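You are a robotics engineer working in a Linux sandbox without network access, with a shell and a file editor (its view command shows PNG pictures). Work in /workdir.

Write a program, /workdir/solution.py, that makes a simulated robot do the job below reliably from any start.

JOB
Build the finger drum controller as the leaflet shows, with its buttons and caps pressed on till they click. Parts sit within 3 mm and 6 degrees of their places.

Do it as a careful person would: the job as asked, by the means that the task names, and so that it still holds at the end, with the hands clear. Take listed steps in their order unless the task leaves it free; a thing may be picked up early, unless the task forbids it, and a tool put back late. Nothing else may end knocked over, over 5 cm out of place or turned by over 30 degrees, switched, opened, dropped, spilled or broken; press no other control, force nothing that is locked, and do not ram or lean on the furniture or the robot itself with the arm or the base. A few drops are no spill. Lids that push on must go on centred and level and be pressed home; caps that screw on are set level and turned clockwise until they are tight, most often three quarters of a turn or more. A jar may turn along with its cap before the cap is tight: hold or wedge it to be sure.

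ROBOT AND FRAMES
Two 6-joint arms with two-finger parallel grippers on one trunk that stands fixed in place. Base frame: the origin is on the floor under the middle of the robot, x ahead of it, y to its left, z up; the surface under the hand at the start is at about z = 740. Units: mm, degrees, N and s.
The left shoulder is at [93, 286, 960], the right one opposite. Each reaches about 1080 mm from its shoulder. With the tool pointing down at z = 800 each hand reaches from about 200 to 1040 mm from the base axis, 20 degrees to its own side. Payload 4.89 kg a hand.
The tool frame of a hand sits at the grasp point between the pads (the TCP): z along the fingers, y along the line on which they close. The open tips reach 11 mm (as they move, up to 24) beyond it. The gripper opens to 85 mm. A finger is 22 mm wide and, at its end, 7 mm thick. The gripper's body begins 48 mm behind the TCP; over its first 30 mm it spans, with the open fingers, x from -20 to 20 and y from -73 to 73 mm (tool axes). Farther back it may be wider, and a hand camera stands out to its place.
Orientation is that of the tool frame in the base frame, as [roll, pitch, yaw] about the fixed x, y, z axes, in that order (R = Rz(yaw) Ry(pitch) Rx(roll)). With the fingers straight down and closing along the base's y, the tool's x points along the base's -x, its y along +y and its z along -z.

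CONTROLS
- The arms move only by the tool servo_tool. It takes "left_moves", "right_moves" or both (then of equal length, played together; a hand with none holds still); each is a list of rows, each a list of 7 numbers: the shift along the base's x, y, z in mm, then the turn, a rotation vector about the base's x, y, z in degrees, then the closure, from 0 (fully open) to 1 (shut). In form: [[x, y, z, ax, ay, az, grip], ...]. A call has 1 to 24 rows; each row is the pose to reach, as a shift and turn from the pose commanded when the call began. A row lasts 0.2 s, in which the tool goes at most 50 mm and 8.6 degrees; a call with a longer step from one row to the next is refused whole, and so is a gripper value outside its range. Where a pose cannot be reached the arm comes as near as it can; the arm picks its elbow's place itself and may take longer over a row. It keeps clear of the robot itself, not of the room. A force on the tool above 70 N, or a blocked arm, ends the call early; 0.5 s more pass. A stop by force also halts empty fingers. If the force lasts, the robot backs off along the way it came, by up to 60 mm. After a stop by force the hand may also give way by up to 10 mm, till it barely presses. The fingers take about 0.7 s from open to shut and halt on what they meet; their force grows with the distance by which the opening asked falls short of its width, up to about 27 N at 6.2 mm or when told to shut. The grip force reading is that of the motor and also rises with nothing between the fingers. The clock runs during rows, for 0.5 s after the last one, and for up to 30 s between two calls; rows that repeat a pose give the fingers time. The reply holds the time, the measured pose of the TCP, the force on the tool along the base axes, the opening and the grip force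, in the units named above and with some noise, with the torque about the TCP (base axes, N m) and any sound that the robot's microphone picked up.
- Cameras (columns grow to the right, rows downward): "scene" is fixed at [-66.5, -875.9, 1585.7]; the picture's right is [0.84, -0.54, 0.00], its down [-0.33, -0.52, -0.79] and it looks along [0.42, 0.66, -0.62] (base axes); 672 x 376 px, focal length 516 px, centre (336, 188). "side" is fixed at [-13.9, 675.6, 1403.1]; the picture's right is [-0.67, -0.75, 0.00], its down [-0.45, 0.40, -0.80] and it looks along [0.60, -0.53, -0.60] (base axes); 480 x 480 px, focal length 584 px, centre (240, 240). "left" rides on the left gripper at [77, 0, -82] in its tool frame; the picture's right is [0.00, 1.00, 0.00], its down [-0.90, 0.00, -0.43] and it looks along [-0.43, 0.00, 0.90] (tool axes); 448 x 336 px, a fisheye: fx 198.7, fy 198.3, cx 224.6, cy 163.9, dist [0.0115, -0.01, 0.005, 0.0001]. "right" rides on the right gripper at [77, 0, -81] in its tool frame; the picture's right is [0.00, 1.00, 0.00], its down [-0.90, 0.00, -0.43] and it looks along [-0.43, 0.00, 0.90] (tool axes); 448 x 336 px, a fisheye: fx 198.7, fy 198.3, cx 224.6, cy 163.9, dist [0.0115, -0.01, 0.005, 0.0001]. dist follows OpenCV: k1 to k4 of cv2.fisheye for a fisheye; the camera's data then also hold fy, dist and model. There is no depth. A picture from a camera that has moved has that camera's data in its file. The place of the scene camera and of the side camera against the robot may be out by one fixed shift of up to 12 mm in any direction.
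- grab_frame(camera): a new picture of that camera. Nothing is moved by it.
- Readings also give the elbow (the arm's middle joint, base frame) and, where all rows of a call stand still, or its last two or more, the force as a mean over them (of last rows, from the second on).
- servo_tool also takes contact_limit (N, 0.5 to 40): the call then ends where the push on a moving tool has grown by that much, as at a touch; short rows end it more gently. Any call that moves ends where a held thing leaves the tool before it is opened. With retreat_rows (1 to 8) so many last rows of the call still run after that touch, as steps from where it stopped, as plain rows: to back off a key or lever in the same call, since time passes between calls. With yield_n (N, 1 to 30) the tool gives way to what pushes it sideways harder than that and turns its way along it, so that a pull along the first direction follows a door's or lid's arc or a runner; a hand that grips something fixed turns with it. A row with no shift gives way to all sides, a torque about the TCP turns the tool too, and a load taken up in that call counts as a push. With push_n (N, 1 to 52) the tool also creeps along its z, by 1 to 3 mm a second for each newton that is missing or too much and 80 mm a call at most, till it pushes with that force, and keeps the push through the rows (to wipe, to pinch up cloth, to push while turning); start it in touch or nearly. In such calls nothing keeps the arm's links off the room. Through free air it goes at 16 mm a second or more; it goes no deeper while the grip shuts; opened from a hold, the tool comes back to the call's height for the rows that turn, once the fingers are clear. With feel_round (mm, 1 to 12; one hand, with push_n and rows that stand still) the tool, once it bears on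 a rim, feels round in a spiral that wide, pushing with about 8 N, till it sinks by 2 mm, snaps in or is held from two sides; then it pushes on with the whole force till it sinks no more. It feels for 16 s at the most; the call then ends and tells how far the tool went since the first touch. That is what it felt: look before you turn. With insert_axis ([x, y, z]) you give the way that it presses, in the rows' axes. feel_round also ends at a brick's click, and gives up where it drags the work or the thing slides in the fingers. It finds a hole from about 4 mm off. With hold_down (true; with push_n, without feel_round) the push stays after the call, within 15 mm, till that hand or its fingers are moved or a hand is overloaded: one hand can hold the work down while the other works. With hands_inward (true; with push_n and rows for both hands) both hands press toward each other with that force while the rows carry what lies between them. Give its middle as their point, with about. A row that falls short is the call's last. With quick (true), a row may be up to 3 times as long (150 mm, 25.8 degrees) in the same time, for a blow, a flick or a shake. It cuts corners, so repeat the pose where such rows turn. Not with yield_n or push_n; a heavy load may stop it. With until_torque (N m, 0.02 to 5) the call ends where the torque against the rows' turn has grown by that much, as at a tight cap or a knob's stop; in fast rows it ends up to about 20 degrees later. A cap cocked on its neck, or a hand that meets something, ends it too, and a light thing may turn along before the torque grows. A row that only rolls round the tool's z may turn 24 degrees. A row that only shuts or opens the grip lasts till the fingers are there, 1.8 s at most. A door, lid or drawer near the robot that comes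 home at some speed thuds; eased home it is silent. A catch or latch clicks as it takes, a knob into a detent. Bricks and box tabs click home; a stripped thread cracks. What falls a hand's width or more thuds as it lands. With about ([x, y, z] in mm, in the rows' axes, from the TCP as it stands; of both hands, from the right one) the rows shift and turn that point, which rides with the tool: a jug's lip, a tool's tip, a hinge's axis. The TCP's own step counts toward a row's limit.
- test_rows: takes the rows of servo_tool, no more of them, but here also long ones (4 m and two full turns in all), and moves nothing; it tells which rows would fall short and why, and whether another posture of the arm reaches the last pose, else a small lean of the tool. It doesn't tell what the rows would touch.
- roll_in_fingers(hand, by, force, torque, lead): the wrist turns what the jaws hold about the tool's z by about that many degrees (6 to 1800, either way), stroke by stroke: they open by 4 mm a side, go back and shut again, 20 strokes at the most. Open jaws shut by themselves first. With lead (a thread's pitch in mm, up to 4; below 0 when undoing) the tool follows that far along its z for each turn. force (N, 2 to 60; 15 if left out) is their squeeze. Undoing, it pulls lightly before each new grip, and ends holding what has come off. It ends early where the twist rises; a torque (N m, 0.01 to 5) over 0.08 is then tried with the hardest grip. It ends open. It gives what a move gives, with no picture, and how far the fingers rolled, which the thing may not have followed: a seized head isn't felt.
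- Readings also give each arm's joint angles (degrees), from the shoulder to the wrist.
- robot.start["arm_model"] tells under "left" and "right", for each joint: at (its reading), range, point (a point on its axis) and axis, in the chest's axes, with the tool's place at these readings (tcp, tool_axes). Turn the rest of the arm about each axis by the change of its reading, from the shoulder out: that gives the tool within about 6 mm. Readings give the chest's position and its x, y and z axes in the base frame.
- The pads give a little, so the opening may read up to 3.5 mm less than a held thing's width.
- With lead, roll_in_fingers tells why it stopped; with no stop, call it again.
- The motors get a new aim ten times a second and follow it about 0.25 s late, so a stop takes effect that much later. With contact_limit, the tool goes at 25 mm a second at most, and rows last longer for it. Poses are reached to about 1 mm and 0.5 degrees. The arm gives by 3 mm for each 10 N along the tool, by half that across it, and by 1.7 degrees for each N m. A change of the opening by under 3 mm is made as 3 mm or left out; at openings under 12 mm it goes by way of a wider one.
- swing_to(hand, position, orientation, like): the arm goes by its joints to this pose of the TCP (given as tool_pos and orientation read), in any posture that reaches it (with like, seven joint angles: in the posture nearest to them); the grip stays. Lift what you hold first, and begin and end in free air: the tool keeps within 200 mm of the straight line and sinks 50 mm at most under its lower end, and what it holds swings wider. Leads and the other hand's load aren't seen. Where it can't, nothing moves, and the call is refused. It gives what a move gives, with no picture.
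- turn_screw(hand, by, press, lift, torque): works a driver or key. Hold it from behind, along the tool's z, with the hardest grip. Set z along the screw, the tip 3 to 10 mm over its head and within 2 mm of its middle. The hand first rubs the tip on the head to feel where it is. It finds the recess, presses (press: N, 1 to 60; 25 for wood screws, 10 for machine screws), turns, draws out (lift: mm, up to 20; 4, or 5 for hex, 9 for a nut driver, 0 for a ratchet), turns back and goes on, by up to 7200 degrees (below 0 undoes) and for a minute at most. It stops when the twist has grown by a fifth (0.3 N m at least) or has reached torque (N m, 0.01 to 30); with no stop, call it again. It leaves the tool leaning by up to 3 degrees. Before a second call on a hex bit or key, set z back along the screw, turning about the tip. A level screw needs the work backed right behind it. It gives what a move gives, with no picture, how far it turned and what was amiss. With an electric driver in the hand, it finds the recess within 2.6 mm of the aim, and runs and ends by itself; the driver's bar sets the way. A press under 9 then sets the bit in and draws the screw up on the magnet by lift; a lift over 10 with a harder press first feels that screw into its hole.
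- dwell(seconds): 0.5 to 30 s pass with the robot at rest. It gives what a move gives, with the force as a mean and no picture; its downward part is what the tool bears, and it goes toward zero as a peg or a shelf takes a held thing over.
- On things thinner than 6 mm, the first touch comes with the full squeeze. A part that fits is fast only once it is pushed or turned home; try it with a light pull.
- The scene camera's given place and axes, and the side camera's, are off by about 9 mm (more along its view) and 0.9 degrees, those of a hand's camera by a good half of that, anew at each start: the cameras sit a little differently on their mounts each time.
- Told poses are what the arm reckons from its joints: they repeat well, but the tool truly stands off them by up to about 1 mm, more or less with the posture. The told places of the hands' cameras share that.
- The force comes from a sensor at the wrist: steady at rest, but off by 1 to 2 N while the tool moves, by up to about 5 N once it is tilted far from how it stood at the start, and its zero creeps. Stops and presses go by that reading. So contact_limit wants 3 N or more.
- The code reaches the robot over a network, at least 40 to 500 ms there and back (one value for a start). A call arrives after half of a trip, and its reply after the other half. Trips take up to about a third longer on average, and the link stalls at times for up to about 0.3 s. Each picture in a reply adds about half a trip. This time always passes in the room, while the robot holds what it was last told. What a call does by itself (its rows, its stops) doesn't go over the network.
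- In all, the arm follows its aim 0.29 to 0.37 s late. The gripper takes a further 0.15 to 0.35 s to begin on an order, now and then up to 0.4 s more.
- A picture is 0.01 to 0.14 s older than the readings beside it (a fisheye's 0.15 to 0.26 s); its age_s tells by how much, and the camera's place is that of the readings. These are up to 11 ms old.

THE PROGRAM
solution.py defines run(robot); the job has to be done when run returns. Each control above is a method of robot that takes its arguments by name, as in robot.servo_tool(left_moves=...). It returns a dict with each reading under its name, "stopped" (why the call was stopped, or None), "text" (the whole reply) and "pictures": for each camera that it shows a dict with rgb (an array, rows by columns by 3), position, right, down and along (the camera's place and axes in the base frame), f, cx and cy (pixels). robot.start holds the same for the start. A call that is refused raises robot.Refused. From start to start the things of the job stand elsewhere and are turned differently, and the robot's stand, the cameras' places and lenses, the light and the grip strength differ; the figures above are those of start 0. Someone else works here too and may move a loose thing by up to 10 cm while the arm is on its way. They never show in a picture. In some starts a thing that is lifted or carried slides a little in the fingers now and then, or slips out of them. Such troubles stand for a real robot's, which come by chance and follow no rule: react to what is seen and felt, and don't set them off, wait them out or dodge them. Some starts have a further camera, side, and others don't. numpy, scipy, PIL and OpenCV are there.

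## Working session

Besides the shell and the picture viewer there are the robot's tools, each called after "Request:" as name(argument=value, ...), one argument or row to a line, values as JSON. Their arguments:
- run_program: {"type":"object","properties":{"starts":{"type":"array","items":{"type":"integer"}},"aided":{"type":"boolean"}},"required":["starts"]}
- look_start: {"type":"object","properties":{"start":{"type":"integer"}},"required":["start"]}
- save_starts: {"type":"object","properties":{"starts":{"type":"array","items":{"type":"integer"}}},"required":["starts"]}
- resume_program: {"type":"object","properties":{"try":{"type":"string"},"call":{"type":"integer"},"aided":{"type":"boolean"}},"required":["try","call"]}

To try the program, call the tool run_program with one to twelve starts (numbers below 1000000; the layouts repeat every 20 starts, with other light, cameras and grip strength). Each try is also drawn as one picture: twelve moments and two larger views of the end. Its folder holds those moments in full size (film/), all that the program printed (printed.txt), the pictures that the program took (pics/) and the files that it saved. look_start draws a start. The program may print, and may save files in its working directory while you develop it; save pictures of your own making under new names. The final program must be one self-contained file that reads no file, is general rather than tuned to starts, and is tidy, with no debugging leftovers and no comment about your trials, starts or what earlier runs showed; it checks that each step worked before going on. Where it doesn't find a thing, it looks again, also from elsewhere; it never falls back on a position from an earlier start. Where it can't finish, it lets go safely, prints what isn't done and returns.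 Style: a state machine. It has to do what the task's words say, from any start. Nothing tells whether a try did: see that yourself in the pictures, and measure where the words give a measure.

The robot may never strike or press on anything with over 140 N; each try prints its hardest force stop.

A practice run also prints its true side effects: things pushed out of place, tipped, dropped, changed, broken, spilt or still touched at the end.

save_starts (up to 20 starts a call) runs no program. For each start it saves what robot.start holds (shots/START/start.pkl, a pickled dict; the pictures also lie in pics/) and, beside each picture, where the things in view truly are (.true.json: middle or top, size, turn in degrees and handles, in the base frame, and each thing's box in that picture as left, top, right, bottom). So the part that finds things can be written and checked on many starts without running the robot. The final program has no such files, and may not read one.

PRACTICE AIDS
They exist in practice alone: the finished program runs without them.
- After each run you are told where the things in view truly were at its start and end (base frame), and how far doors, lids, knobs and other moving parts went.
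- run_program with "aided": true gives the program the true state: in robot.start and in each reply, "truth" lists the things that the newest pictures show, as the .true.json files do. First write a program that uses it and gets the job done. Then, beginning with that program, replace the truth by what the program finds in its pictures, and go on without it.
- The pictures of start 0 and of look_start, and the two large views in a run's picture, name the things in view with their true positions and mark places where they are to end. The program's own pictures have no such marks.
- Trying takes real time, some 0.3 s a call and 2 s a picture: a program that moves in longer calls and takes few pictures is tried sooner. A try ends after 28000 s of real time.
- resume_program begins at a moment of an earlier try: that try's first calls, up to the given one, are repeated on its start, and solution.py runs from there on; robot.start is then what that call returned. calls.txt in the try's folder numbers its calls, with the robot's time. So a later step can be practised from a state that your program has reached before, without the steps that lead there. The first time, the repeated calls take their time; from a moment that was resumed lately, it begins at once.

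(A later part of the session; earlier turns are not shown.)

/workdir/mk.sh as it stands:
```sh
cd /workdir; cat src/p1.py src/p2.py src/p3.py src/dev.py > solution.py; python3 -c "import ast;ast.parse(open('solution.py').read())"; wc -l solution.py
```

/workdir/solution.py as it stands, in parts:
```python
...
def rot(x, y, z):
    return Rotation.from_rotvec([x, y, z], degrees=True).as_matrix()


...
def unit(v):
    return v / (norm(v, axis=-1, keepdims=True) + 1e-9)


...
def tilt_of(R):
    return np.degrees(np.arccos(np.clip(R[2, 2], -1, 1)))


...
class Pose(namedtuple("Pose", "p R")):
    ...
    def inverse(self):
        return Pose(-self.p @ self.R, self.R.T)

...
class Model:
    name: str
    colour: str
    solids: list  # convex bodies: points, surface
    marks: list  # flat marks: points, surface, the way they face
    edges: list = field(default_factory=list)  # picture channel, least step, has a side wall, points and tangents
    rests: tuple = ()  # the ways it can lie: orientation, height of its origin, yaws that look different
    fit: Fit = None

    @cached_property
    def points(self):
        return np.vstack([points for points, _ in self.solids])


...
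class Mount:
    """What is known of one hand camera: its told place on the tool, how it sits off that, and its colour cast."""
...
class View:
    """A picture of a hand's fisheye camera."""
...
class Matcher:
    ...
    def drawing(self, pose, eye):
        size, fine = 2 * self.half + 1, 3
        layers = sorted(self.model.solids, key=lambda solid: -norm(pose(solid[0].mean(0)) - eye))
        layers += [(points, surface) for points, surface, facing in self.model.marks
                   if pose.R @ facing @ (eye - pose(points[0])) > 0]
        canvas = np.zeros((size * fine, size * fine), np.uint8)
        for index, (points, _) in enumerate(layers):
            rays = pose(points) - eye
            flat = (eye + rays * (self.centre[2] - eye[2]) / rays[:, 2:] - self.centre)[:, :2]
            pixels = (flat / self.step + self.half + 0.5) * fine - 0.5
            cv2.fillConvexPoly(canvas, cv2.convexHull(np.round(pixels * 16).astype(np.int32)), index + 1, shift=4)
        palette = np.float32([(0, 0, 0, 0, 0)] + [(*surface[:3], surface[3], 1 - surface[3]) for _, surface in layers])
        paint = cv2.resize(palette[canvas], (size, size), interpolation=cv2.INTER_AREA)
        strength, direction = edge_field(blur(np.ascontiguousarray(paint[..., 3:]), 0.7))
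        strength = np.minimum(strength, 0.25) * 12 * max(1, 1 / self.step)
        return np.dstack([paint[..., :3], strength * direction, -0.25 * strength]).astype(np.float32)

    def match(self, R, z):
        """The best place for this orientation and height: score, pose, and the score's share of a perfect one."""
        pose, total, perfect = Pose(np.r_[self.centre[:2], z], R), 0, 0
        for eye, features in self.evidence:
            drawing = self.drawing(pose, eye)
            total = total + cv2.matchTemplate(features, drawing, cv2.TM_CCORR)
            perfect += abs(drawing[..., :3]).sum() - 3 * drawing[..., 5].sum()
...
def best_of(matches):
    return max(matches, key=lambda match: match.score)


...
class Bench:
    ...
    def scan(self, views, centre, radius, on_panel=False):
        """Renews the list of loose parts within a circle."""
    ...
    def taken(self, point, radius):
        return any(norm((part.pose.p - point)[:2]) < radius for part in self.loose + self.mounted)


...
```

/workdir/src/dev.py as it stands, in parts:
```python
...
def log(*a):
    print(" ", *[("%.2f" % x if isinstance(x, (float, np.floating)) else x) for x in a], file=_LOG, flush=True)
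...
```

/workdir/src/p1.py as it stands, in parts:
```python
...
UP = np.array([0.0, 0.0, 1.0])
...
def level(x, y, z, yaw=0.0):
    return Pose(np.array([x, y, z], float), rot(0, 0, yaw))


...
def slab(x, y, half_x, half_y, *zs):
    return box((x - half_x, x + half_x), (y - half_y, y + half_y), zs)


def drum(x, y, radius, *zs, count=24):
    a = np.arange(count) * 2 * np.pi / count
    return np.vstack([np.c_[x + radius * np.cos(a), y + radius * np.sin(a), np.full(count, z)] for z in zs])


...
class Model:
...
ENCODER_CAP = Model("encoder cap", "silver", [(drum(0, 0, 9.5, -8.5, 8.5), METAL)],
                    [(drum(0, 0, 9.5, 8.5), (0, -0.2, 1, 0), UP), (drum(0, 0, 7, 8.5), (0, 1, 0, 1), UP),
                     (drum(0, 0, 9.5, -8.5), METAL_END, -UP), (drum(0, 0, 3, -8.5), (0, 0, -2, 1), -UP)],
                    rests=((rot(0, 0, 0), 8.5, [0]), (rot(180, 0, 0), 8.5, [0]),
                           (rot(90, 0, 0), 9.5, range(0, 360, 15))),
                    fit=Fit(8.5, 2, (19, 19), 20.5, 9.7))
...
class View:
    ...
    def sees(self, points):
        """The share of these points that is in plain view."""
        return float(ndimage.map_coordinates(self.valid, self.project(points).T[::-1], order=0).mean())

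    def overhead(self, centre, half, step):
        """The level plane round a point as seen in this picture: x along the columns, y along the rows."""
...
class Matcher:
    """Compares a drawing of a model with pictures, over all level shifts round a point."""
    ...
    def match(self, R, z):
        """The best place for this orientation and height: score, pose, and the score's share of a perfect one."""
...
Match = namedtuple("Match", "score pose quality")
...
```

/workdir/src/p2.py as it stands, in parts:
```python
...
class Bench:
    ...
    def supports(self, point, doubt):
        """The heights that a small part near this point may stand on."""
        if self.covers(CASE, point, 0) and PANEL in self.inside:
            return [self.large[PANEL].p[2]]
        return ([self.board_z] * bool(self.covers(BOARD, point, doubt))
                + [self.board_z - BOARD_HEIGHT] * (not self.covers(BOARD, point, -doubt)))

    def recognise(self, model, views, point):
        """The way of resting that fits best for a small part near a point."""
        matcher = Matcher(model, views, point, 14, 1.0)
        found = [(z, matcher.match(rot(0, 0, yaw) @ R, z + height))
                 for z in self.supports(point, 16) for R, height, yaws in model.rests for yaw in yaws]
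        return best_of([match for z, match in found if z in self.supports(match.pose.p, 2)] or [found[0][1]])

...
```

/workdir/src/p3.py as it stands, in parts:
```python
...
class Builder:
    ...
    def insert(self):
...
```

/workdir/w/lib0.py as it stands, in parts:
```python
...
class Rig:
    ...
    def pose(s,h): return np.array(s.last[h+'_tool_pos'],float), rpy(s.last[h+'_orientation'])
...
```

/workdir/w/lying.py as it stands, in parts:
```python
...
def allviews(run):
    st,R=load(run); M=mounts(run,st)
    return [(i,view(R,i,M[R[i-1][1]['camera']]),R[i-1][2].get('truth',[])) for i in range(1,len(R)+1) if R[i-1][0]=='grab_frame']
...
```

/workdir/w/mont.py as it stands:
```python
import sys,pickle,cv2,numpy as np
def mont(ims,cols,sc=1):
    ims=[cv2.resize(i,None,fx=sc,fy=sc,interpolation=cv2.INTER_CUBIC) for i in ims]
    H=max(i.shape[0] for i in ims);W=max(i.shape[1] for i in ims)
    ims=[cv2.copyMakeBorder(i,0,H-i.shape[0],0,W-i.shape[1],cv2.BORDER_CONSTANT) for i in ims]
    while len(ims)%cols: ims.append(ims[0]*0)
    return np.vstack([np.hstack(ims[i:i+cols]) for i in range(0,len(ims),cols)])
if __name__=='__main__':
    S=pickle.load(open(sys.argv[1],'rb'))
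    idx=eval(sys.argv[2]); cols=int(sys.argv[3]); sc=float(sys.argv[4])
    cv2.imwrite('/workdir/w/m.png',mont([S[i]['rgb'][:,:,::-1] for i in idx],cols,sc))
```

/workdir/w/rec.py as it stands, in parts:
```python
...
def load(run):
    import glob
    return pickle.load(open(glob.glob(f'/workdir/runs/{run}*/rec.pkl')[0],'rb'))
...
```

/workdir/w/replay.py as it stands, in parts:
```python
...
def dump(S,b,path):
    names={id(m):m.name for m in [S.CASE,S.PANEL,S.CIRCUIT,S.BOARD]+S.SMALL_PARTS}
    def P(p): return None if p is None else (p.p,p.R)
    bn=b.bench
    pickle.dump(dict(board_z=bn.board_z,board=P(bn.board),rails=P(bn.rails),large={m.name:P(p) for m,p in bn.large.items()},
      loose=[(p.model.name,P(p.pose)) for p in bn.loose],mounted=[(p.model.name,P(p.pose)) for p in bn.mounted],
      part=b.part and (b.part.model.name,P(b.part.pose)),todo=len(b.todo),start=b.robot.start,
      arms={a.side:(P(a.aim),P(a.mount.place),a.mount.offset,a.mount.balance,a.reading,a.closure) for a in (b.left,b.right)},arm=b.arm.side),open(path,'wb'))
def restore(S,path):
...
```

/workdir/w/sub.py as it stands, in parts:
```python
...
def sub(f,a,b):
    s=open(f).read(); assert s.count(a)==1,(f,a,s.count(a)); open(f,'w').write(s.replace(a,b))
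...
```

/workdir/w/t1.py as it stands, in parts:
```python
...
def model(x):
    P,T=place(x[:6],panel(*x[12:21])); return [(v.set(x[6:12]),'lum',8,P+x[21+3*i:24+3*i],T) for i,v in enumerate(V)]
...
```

View /workdir/runs/018_start30/film.png

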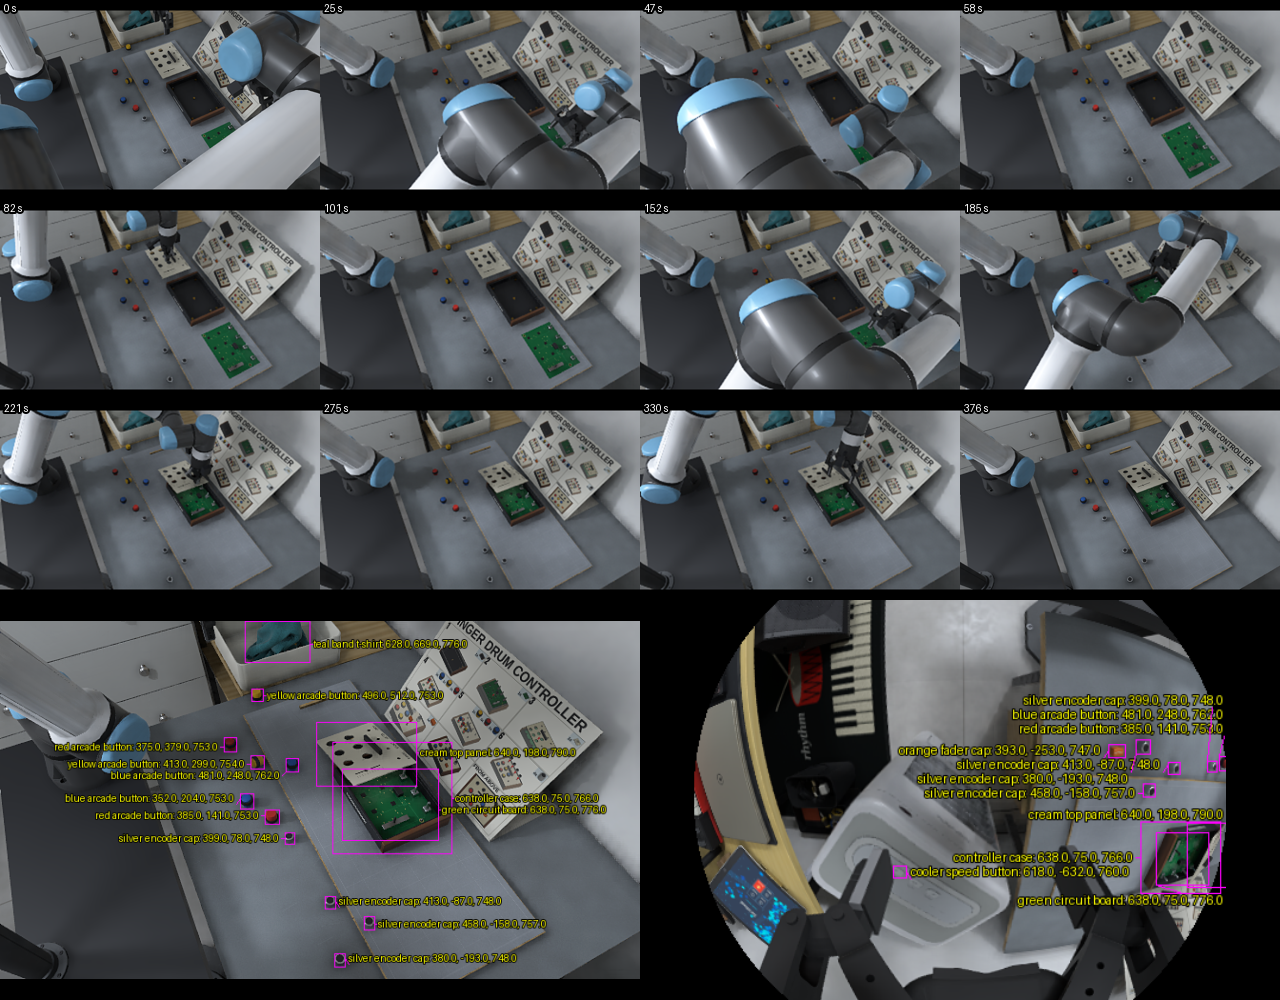

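```bash
cd /workdir; python3 - <<'E'
import glob,re
for d in sorted(glob.glob('runs/018*')):
    o=[]
    for l in open(d+'/log.txt'):
        if l.startswith('  align'):
            m=re.match(r'  align panel \[(.*?)\] (\S+) (\S+) part \[(.*?)\] (\S+)',l)
            o.append('%s/%s'%(m.group(3)[-3:] if m.group(3)!='1.00' else '1',m.group(5)[1:]))
    print(d[-2:],' '.join(o))
E
cat w/d1.log w/d2.log; ls w/scans | wc -l
```

```text
20 .99/.42 1/.52 .99/.49 .99/.48 .87/.51 .75/.54 1/.31 1/.29 1/.36
22 1/.48 1/.53 .99/.49 1/.46 1/.46 1/.49 .70/.27 .15/.29
26 1/.48 1/.55 1/.52 .99/.51 .82/.52 .72/.55 1/.30 1/.35 .33/.33
27 1/.47 1/.42 1/.33 .98/.41 .98/.42 .83/.49 .37/.30 .75/.29 .78/.29 .65/.26
28 .99/.46 1/.53 1/.49
29 1/.48 1/.54 1/.49 1/.51 .98/.50 .72/.52 1/.32 .68/.41 .42/.33
30 
32 1/.48 1/.54 1/.50 1/.49 .97/.52 .83/.54 1/.35 .99/.38 1/.38 .96/.35 .72/.22
33 1/.45 1/.50 1/.48 .99/.50 .88/.48 .87/.54 .67/.40 1/.35 1/.35 .98/.35 .38/.30
34 1/.47 1/.51 1/.47 .99/.53 1/.52
38 1/.50 1/.54 1/.49 1/.48 .97/.51 .83/.53 1/.32 1/.34
41 1/.47 1/.52 1/.50 1/.47 .97/.51
INSERT: the right arm's move ended early: stopped in row 15 (right hand): the held thing left the tool; the commanded pose is now the measured one
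INSPECT: the encoder cap is no longer where it was
INSPECT: the encoder cap is no longer where it was
Not done: encoder cap, encoder cap, fader cap
018_start38
Not done: yellow button, encoder cap, encoder cap, encoder cap, encoder cap, fader cap
018_start41
80
```

```bash
cd /workdir; python3 - <<'E'
import sys; sys.path.insert(0,'w')
from rec import *
import re,glob
ims=[]
for run,ks in (('018_start27',(6,7)),('018_start32',(6,10)),('018_start29',(7,)),('018_start33',(6,))):
    st,R=load(run)
    ins=[int(re.search(r'#(\d+)',l).group(1)) for l in open(f'runs/{run}/log.txt') if '== INSERT' in l]
    for k in ks:
        i=next(j for j in range(ins[k]+1,len(R)) if R[j-1][0]=='grab_frame')
        ims.append(list(R[i-1][2]['pictures'].values())[0]['rgb'][:,:,::-1])
cv2.imwrite('w/m.png',mont(ims,3,1))
E
```

```text
(no output)
```

View /workdir/w/m.png

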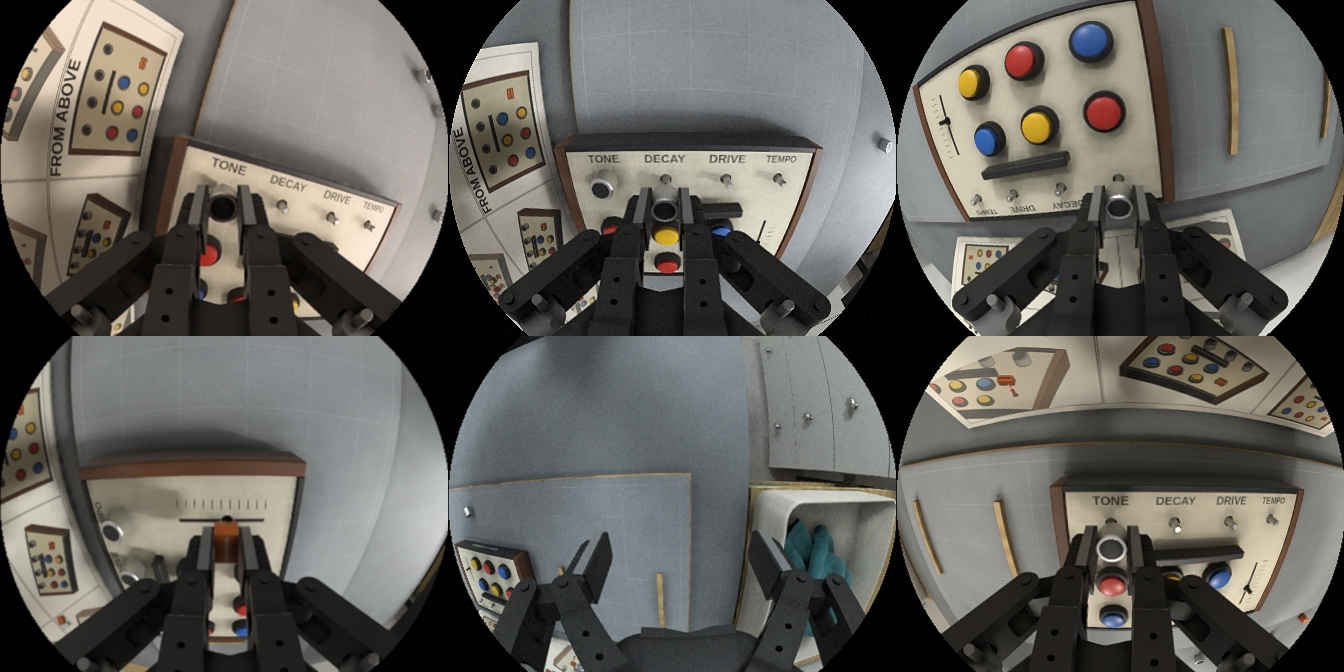

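```bash
cd /workdir; cat > w/evscan.py <<'E'
import sys,glob,pickle,os; sys.path.insert(0,'/workdir'); sys.path.insert(0,'/workdir/w')
import solution as S
from solution import *
from replay import restore
def getscan(f):
    b=restore(S,f[:-2]+'.st'); A,centre,radius,onp,T=pickle.load(open(f,'rb'))
    V=[View(p,Mount(Pose(*pl),off,bal),op) for p,pl,off,bal,op in A]
    return b,V,centre,radius,onp,T
KEY={'red button':'red arc','yellow button':'yellow arc','blue button':'blue arc','encoder cap':'encoder','fader cap':'fader'}
if __name__=='__main__':
  files=[f for f in sorted(glob.glob('/workdir/w/scans/*.v')) if sys.argv[1]=='all' or sys.argv[1] in f]
  k,n=int(sys.argv[2]),int(sys.argv[3])
  for f in files[k::n]:
    b,V,centre,radius,onp,T=getscan(f); bn=b.bench; tag=f.split('/')[-1][9:-2]
    rec=bn.recognise
    def r(model,views,point,*a):
        m=rec(model,views,point,*a)
        t=min((t for t in T if KEY[model.name] in t['name']),key=lambda t:norm((t['centre']-m.pose.p)[:2]),default=None)
        d=norm((t['centre']-m.pose.p)[:2]) if t else 99
        if d>5 and m.quality>0.17 and not bn.taken(m.pose.p,14) or d<=5 and (m.quality<0.4 or abs(tilt_of(m.pose.R)-t['tilt'])>20):
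            print(tag,'R%d'%radius,'TRUE ' if d<=5 else 'false',model.name[:7],'q%.2f'%m.quality,'tilt %.0f'%tilt_of(m.pose.R),t['tilt'] if d<=5 else '','n',len(views),'board',bn.board.inverse()(m.pose.p).round(),flush=True)
        return m
    bn.recognise=r
    if radius>500: bn.loose=[]
    bn.scan(V,centre,radius,onp)
    if radius>500:
        for t in T:
            if any(k in t['name'] for k in KEY.values()) and t['centre'][2]<775 and not bn.taken(np.array(t['centre']),6): print(tag,'MISSED',t['name'],t['tilt'],bn.board.inverse()(t['centre']).round(),flush=True)
E
sleep 420; cat w/d1.log w/d2.log | grep start; ls w/scans | wc -l
```

```text
018_start38
018_start29
018_start20
018_start33
018_start26
018_start41
018_start28
018_start34
018_start32
018_start22
284
```

```bash
cd /workdir; sleep 120; export OMP_NUM_THREADS=1 OPENBLAS_NUM_THREADS=1; cat w/d1.log w/d2.log | grep -c start; (timeout 440 python3 w/evscan.py all 0 2 > w/e0.log 2>&1 &  timeout 440 python3 w/evscan.py all 1 2 > w/e1.log 2>&1; wait); cat w/e0.log w/e1.log | sort | cut -c1-110 | awk '{print}' | head -150
```

```text
12
20_050 MISSED silver encoder cap 0 [407.  10.  -0.]
20_050 R560 false encoder q0.20 tilt 90  n 2 board [-468. -142.    0.]
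20_327 MISSED silver encoder cap 0 [407.  10.  -0.]
20_327 R560 false encoder q0.18 tilt 90  n 2 board [-467. -132.    0.]
20_327 R560 false encoder q0.21 tilt 90  n 2 board [-469. -132.    0.]
20_331 R150 false encoder q0.18 tilt 90  n 1 board [80.  3. 41.]
20_331 R150 false encoder q0.21 tilt 90  n 2 board [ 88. -16.  41.]
20_331 R150 false encoder q0.24 tilt 90  n 1 board [ 91. 105.  41.]
20_358 R560 false encoder q0.24 tilt 90  n 2 board [ 433. -407.    0.]
22_050 R560 false encoder q0.23 tilt 90  n 2 board [-468. -149.    0.]
22_288 R150 false encoder q0.23 tilt 90  n 1 board [-88.  16.  42.]
22_288 R150 false encoder q0.33 tilt 90  n 1 board [103. 125.  42.]
26_050 R560 false encoder q0.18 tilt 90  n 2 board [ 463. -218.    0.]
26_050 R560 false encoder q0.27 tilt 90  n 2 board [-470. -142.    0.]
26_325 R560 false encoder q0.18 tilt 90  n 2 board [-370. -144.   10.]
26_329 R150 false encoder q0.23 tilt 90  n 1 board [-95.  81.  41.]
27_050 MISSED yellow arcade button 0 [-96. -22.  14.]
27_050 R560 false encoder q0.33 tilt 90  n 2 board [-469. -146.    0.]
27_050 R560 false fader c q0.17 tilt 90  n 2 board [-38. -50.   7.]
27_369 R560 false encoder q0.26 tilt 90  n 1 board [-190.  -10.   10.]
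27_373 R150 false encoder q0.18 tilt 90  n 2 board [-16. -28.  40.]
27_377 R60 TRUE  encoder q0.33 tilt 0 0 n 2 board [ 79. -21.  39.]
28_052 R560 false encoder q0.23 tilt 90  n 2 board [-470. -156.    0.]
28_222 R560 false encoder q0.22 tilt 90  n 2 board [-469. -158.    0.]
29_294 R560 TRUE  encoder q0.36 tilt 90 90 n 2 board [ 407. -105.    0.]
29_294 R560 TRUE  encoder q0.38 tilt 90 90 n 3 board [  51. -104.   10.]
29_349 R560 TRUE  encoder q0.28 tilt 90 90 n 3 board [  52. -103.   10.]
29_353 R150 false encoder q0.18 tilt 90  n 1 board [ 90. 103.  41.]
29_353 R150 false encoder q0.27 tilt 90  n 1 board [-90. 105.  41.]
30_050 R560 TRUE  encoder q0.35 tilt 0 0 n 3 board [ 162. -177.   -0.]
30_050 R560 TRUE  encoder q0.35 tilt 0 0 n 3 board [ 233. -134.    8.]
30_050 R560 TRUE  encoder q0.40 tilt 0 0 n 3 board [ 162. -179.   -0.]
30_050 R560 false encoder q0.17 tilt 0  n 1 board [ 403. -399.   -0.]
30_050 R560 false encoder q0.26 tilt 90  n 2 board [-469. -148.    0.]
30_111 R560 TRUE  encoder q0.25 tilt 0 0 n 3 board [ 162. -176.   -0.]
30_111 R560 TRUE  encoder q0.33 tilt 0 0 n 3 board [ 160. -179.   -0.]
30_111 R560 TRUE  encoder q0.33 tilt 0 0 n 3 board [ 233. -133.    8.]
32_050 R560 TRUE  encoder q0.39 tilt 0 0 n 2 board [ 22. -66.   8.]
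32_050 R560 false encoder q0.22 tilt 90  n 2 board [-471. -148.    0.]
32_050 R560 false encoder q0.26 tilt 90  n 2 board [-469. -148.    0.]
33_050 R560 false encoder q0.23 tilt 90  n 2 board [-468. -149.    0.]
33_282 R560 false encoder q0.27 tilt 90  n 1 board [378. 136.  10.]
33_394 R150 false encoder q0.21 tilt 90  n 2 board [ 90. -18.  41.]
33_394 R150 false encoder q0.39 tilt 90  n 1 board [-90. 105.  41.]
33_398 R60 TRUE  encoder q0.17 tilt 180 0 n 2 board [-25.  96.  40.]
33_425 R560 false encoder q0.27 tilt 90  n 1 board [378. 136.  10.]
33_429 R150 TRUE  encoder q0.20 tilt 0 0 n 1 board [-70.  97.  40.]
33_429 R150 false encoder q0.18 tilt 90  n 1 board [-90. -19.  41.]
33_429 R150 false encoder q0.25 tilt 90  n 1 board [-88. 103.  41.]
33_433 R60 TRUE  encoder q0.31 tilt 0 0 n 2 board [25. 98. 40.]
34_109 R560 false encoder q0.17 tilt 90  n 2 board [-471. -125.    0.]
34_151 R560 false encoder q0.28 tilt 90  n 1 board [-379.  134.   10.]
38_052 R560 TRUE  encoder q0.30 tilt 0 0 n 2 board [ 51. -59.   8.]
38_052 R560 TRUE  encoder q0.30 tilt 90 90 n 2 board [411. -74.   0.]
38_052 R560 TRUE  fader c q0.48 tilt 0 30 n 3 board [ 281. -164.   -2.]
38_052 R560 false encoder q0.21 tilt 90  n 2 board [-470. -156.    0.]
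38_319 R60 TRUE  encoder q0.13 tilt 90 90 n 2 board [ 63. -68.  10.]
38_319 R60 TRUE  encoder q0.18 tilt 90 90 n 2 board [ 63. -68.  10.]
38_319 R60 TRUE  encoder q0.20 tilt 90 90 n 2 board [ 62. -69.  10.]
38_350 R150 false encoder q0.27 tilt 90  n 1 board [-87. 104.  42.]
41_050 R560 false encoder q0.31 tilt 90  n 2 board [-467. -153.    0.]
```

```bash
cd /workdir; cat > w/ov.py <<'E'
import sys; sys.path.insert(0,'w')
from evscan import *
from mont import mont
def overlay(model,views,pose,half=26,step=0.2):
    T=[]
    for v in views:
        im=v.overhead(pose.p,half,step)[0].clip(0,255).astype(np.uint8)[:,:,::-1].copy(); raw=im.copy(); eye=v.camera.p
        for pts,*r in model.solids+[m for m in model.marks if pose.R@m[2]@(eye-pose.p)>0]:
            rays=pose(pts)-eye; flat=(eye+rays*(pose.p[2]-eye[2])/rays[:,2:]-pose.p)[:,:2]
            cv2.polylines(im,[cv2.convexHull(np.round((flat+half)/step).astype(np.int32))],True,(0,0,255),1)
        m=Matcher(model,[v],pose.p,0,1.0); f=m.evidence[0][1]
        e=norm(f[...,3:5],axis=-1); e=cv2.resize((e*255).astype(np.uint8),im.shape[:2],interpolation=0)
        T+=[im,np.dstack([e]*3)]
    return T
if __name__=='__main__':
    T=[]
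    for f,p in (('018_start38_319',(686,-38,758)),('018_start29_349',(549,117,758)),('018_start30_111',(413,-87,748))):
        b,V,c,r,o,tr=getscan(f'w/scans/{f}.v'); p=np.array(p,float)
        V=sorted([v for v in V if v.sees(p+slab(0,0,10,10,0))==1],key=lambda v:norm(v.camera.p-p))[:3]
        m=b.bench.recognise(ENCODER_CAP,V,p); print(m.pose.p,m.pose.yaw,m.quality,[round(norm(v.camera.p-p)) for v in V],[v.camera.p-p for v in V])
        t=overlay(ENCODER_CAP,V,m.pose); T+=t+[t[0]*0]*(6-len(t))
    cv2.imwrite('w/m.png',mont(T,6,1))
E
python3 w/ov.py
```

```text
[685.23 -38.95 758.3 ] 180.0 0.17987566 [158, 160] [array([-34.38,  67.84, 138.42]), array([-70.42, -34.74, 138.87])]
[550.24 116.29 757.55] 135.0 0.25145042 [257, 286, 307] [array([ 83.18, -15.82, 243.03]), array([ 90.25, 118.03, 243.91]), array([  84.48, -166.11,  243.84])]
[412.08 -84.93 748.1 ] 0.0 0.40897745 [259, 267, 330] [array([  6.  , -62.57, 251.24]), array([  7.39,  87.43, 252.35]), array([   5.4 , -213.05,  251.31])]
```

View /workdir/w/m.png

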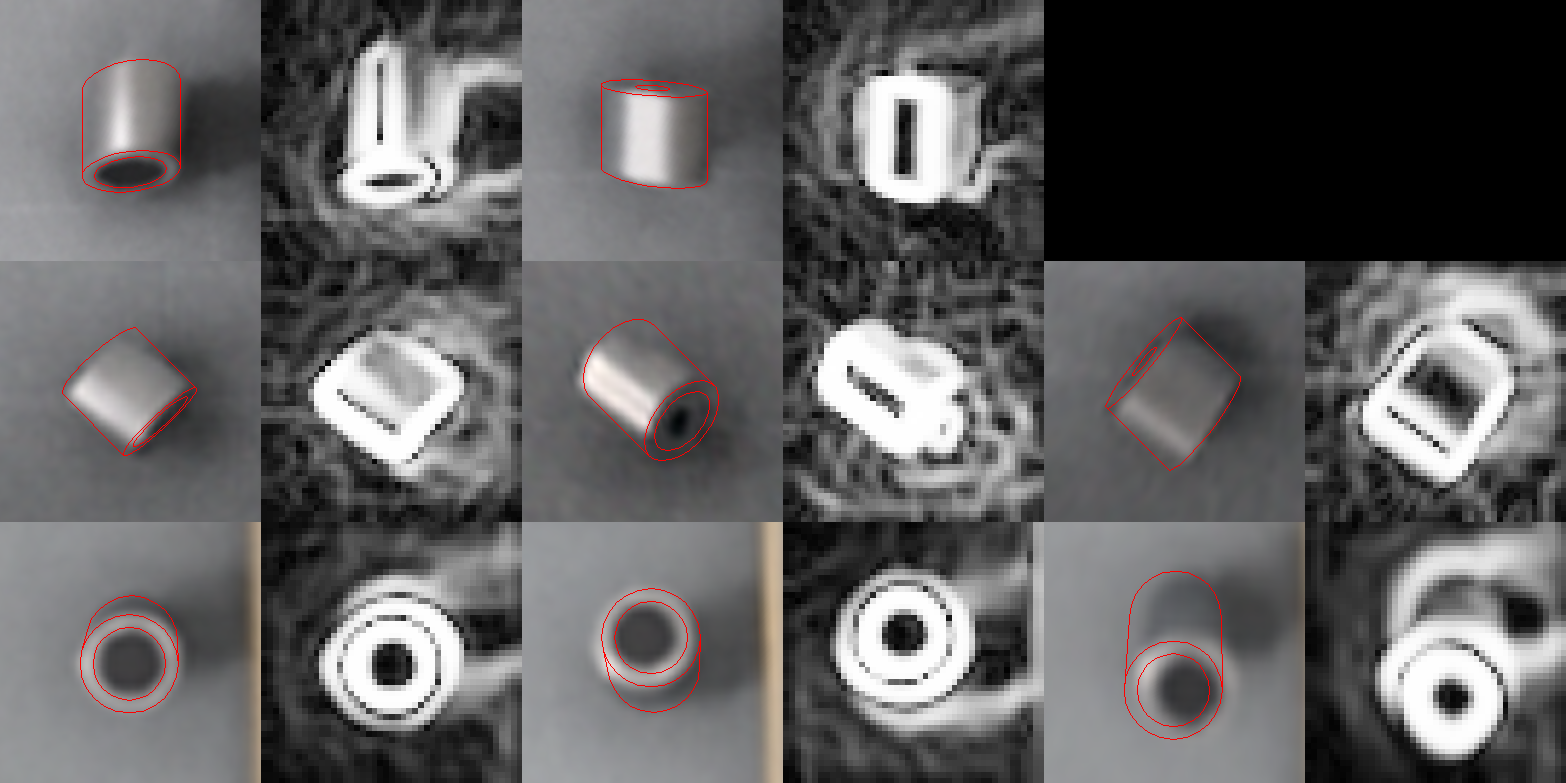

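```bash
cd /workdir; cat > w/capset.py <<'E'
import sys; sys.path.insert(0,'w')
from evscan import *
import lying, random
out=[]
def small(v):  # keep only what the matcher needs
    import copy; w=copy.copy(v); w.rgb=v.rgb.astype(np.float16); w.valid=v.valid.astype(np.uint8); w.__dict__.pop('channels',None); return w
for f in sorted(glob.glob('/workdir/w/scans/*.v')):
    if pickle.load(open(f,'rb'))[2]<100: continue
    b,V,centre,radius,onp,T=getscan(f); bn=b.bench
    if onp: continue
    SV={id(v):small(v) for v in V}; got=[]
    def r(model,views,point):
        if model is ENCODER_CAP and all(norm(point-p)>12 for p in got):
            got.append(point)
            t=min((t for t in T if any(k in t['name'] for k in KEY.values())),key=lambda t:norm((t['centre']-point)[:2]))
            d=norm((t['centre']-point)[:2])
            lab='false' if d>40 else ('up' if t['tilt']<20 else 'lie') if d<14 and 'encoder' in t['name'] else None
            if lab and (lab!='up' or random.random()<0.4): out.append((lab,f[-9:-2],[SV[id(v)] for v in views],point,bn.supports(point,16),t,bn.board.inverse()(point).round()))
        return Match(0,level(0,0,0),0)
    bn.recognise=r; bn.loose=[]; bn.scan(V,centre,radius,onp)
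random.seed(1)
for run in ['018_start38','018_start29']:
    V=lying.allviews(run); G={}
    for i,v,T in V:
        for t in T:
            p=np.array(t['centre'],float)
            if 'encoder' in t['name'] and t['tilt']>60 and v.sees(p+slab(0,0,10,10,0))==1 and norm(v.camera.p-p)<330 and norm((v.camera.p-p)[:2])<1.1*(v.camera.p-p)[2]:
                G.setdefault(tuple(np.round(p/20)),(t,[]))[1].append(small(v))
    for t,vs in G.values():
        for k in range(8): out.append(('lie',run[-2:]+'x',random.sample(vs,2+k%2),np.array(t['centre'],float),[t['centre'][2]-9.3],t,0))
pickle.dump(out,open('w/capset.pkl','wb')); print(Counter(o[0] for o in out))
E
python3 w/capset.py
```

```text
Counter({'false': 302, 'lie': 47, 'up': 29})
```

```bash
cd /workdir; cp -r src src_018; cat w/sub.py; cat > w/e.py <<'E'
from sub import *
sub(p1,"""        strength = np.minimum(strength, 0.25) * 12 * max(1, 1 / self.step)
        return np.dstack([paint[..., :3], strength * direction, -0.25 * strength]).astype(np.float32)
""","""        strength = np.minimum(strength, 0.25) * 12 * max(1, 1 / self.step)
        edges = strength * direction
        if self.model.streaks:
            x, y = unit(np.cross(pose.R[:, 2], eye - pose.p)[:2])
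            side = cv2.resize(np.float32(canvas == 1), (size, size), interpolation=cv2.INTER_AREA)
            streaks = self.model.streaks * side[..., None] * (strength < 0.3)
            edges, strength = edges + streaks * [x * x - y * y, 2 * x * y], strength + streaks
        return np.dstack([paint[..., :3], edges, -0.25 * strength]).astype(np.float32)
""")
sub(p1,"""    fit: Fit = None
""","""    fit: Fit = None
    streaks: float = 0  # how much it counts that the side shines in streaks along the axis
""")
E
cd w; python3 e.py; cd ..; sh mk.sh; cat > w/evcap.py <<'E'
import sys,pickle; sys.path.insert(0,'/workdir')
from solution import *
import solution as S
D=pickle.load(open('/workdir/w/capset.pkl','rb'))
D=[d for i,d in enumerate(D) if d[0]!='false' or (i%3==0 and abs(d[6][0])<455)]
for d in D:
    for v in d[2]: v.rgb=v.rgb.astype(np.float32); v.valid=v.valid.astype(np.float32)
def ev(tag,model):
    Q={'false':[],'lie':[],'up':[]}; Y={}
    for lab,f,V,p,zs,t,loc in D:
        m=Matcher(model,V,p,14,1.0)
        b=best_of(m.match(rot(0,0,y)@R,z+h) for z in zs for R,h,ys in model.rests for y in ys)
        ok=lab=='false' or (norm((b.pose.p-t['centre'])[:2])<3 and abs(tilt_of(b.pose.R)-t['tilt'])<20)
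        Q[lab].append(b.quality if ok else -b.quality)
        if lab=='lie': Y.setdefault(tuple(np.round(np.array(t['centre'][:2])/20).astype(int).tolist()),[]).append(round(b.pose.yaw))
    print(tag)
    for k in Q: print('  ',k,np.round(np.sort(Q[k])[-14:][::-1] if k=='false' else np.sort(Q[k])[:14],2))
    for k in Y: print('  ',k,Counter(Y[k]).most_common())
if __name__=='__main__':
    for s in map(float,sys.argv[1:]):
        ENCODER_CAP.streaks=s; ev(s,ENCODER_CAP)
E
export OMP_NUM_THREADS=1 OPENBLAS_NUM_THREADS=1; (python3 w/evcap.py 0 0.6 > w/e0.log & python3 w/evcap.py 1.2 2 > w/e1.log; wait); cat w/e0.log w/e1.log
```

```text
p1,p2,p3='/workdir/src/p1.py','/workdir/src/p2.py','/workdir/src/p3.py'
def sub(f,a,b):
    s=open(f).read(); assert s.count(a)==1,(f,a,s.count(a)); open(f,'w').write(s.replace(a,b))
def between(f,a,b,new):
    s=open(f).read(); assert s.count(a)==1,(a,s.count(a)); i=s.index(a); j=s.index(b,i+1); open(f,'w').write(s[:i]+new+s[j:])
1582 solution.py
0.0
   false [0.18 0.17 0.16 0.11 0.11 0.11 0.08 0.08 0.07 0.06 0.06 0.05 0.05 0.04]
   lie [0.19 0.2  0.21 0.22 0.22 0.22 0.22 0.22 0.24 0.24 0.24 0.25 0.25 0.26]
   up [0.3  0.4  0.43 0.46 0.46 0.5  0.51 0.51 0.52 0.53 0.53 0.54 0.55 0.55]
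   (28, -12) [(0, 8), (180, 3)]
   (27, 6) [(-45, 8), (-60, 4), (135, 1)]
   (34, -19) [(15, 10), (-165, 1)]
   (34, -2) [(180, 12)]
0.6
   false [ 0.11  0.08  0.07  0.07  0.06  0.04  0.02  0.01  0.01 -0.   -0.   -0.01 -0.02 -0.02]
   lie [0.24 0.24 0.25 0.25 0.25 0.26 0.26 0.26 0.26 0.26 0.27 0.27 0.27 0.28]
   up [0.27 0.38 0.41 0.43 0.44 0.47 0.48 0.49 0.49 0.51 0.52 0.52 0.53 0.53]
   (28, -12) [(0, 8), (180, 3)]
   (27, 6) [(-45, 8), (-60, 4), (135, 1)]
   (34, -19) [(15, 11)]
   (34, -2) [(180, 12)]
1.2
   false [ 0.06  0.06  0.06  0.01  0.01  0.01  0.01 -0.01 -0.02 -0.03 -0.03 -0.04 -0.05 -0.05]
   lie [0.26 0.26 0.26 0.27 0.27 0.27 0.28 0.28 0.28 0.28 0.28 0.28 0.29 0.29]
   up [0.24 0.37 0.39 0.4  0.42 0.44 0.45 0.47 0.47 0.5  0.5  0.5  0.51 0.51]
   (28, -12) [(0, 8), (180, 3)]
   (27, 6) [(-45, 8), (-60, 4), (135, 1)]
   (34, -19) [(15, 10), (-165, 1)]
   (34, -2) [(180, 12)]
2.0
   false [ 0.06  0.05  0.01  0.   -0.01 -0.01 -0.02 -0.02 -0.02 -0.02 -0.03 -0.04 -0.04 -0.05]
   lie [0.25 0.25 0.26 0.26 0.27 0.27 0.28 0.28 0.28 0.29 0.29 0.29 0.29 0.29]
   up [0.2  0.35 0.37 0.37 0.39 0.4  0.4  0.44 0.45 0.46 0.48 0.48 0.48 0.49]
   (28, -12) [(0, 8), (180, 3)]
   (27, 6) [(-45, 8), (-60, 4), (135, 1)]
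   (34, -19) [(15, 10), (-165, 1)]
   (34, -2) [(180, 12)]
```

```bash
cd /workdir; cat > w/evdir.py <<'E'
from evcap import *
RIGHT={(28,-12):0,(27,6):-52,(34,-19):14,(34,-2):182}
def margins(model):
    out=[];up=[]
    for lab,f,V,p,zs,t,loc in D:
        if lab=='false': continue
        m=Matcher(model,V,np.array(t['centre'],float),4,1.0)
        if lab=='lie':
            y=RIGHT[tuple(np.round(np.array(t['centre'][:2])/20).astype(int).tolist())]
            a,b=(m.match(rot(0,0,y+k)@rot(90,0,0),t['centre'][2]) for k in (0,180)); out.append((a.score-b.score)/a.score)
        else:
            a,b=(m.match(rot(k,0,0),t['centre'][2]) for k in (0,180)); up.append((a.score-b.score)/a.score)
    return np.round(np.sort(out)[:10],2),np.round(np.sort(up)[:4],2)
for inlay,end,sock in [((0,1,0,1),(0,-0.2,0,0),(0,0,-2,1)),((0,1,0,1),(0,0.3,0,0),(0,1,-2,1)),((0,1,-0.5,1),(0,0.3,0,0),(0,1,-3,1)),((0,0.6,-0.5,1),(0,0.3,0.3,0),(0,1,-3,1)),((0,1,-0.5,1),(0,0.5,0.5,0),(0,1,-4,1)),((0,1,0,1),(0,0.3,0.5,0),(0,0,-4,1))]:
    M=Model('c','silver',ENCODER_CAP.solids,[(drum(0,0,9.5,8.5),(0,-0.2,1,0),UP),(drum(0,0,7,8.5),inlay,UP),(drum(0,0,9.5,-8.5),end,-UP),(drum(0,0,3,-8.5),sock,-UP)],rests=ENCODER_CAP.rests,streaks=0.8)
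    print(inlay,end,sock,*margins(M))
E
cd w; python3 evdir.py
```

```text
(0, 1, 0, 1) (0, -0.2, 0, 0) (0, 0, -2, 1) [-0.02 -0.02 -0.    0.    0.    0.01  0.04  0.05  0.06  0.07] [0.36 0.37 0.39 0.41]
(0, 1, 0, 1) (0, 0.3, 0, 0) (0, 1, -2, 1) [0.01 0.02 0.02 0.04 0.04 0.05 0.05 0.05 0.05 0.06] [0.42 0.45 0.46 0.46]
(0, 1, -0.5, 1) (0, 0.3, 0, 0) (0, 1, -3, 1) [-0.02 -0.01  0.    0.01  0.01  0.03  0.03  0.03  0.03  0.04] [0.4  0.44 0.45 0.46]
(0, 0.6, -0.5, 1) (0, 0.3, 0.3, 0) (0, 1, -3, 1) [-0.05 -0.02 -0.02 -0.02 -0.01 -0.01 -0.01 -0.   -0.    0.02] [0.36 0.41 0.41 0.42]
(0, 1, -0.5, 1) (0, 0.5, 0.5, 0) (0, 1, -4, 1) [-0.07 -0.04 -0.03 -0.03 -0.03 -0.01 -0.01 -0.01 -0.01 -0.01] [0.35 0.4  0.41 0.42]
(0, 1, 0, 1) (0, 0.3, 0.5, 0) (0, 0, -4, 1) [-0.03 -0.02 -0.01 -0.   -0.    0.03  0.03  0.05  0.06  0.06] [0.32 0.35 0.36 0.38]
```

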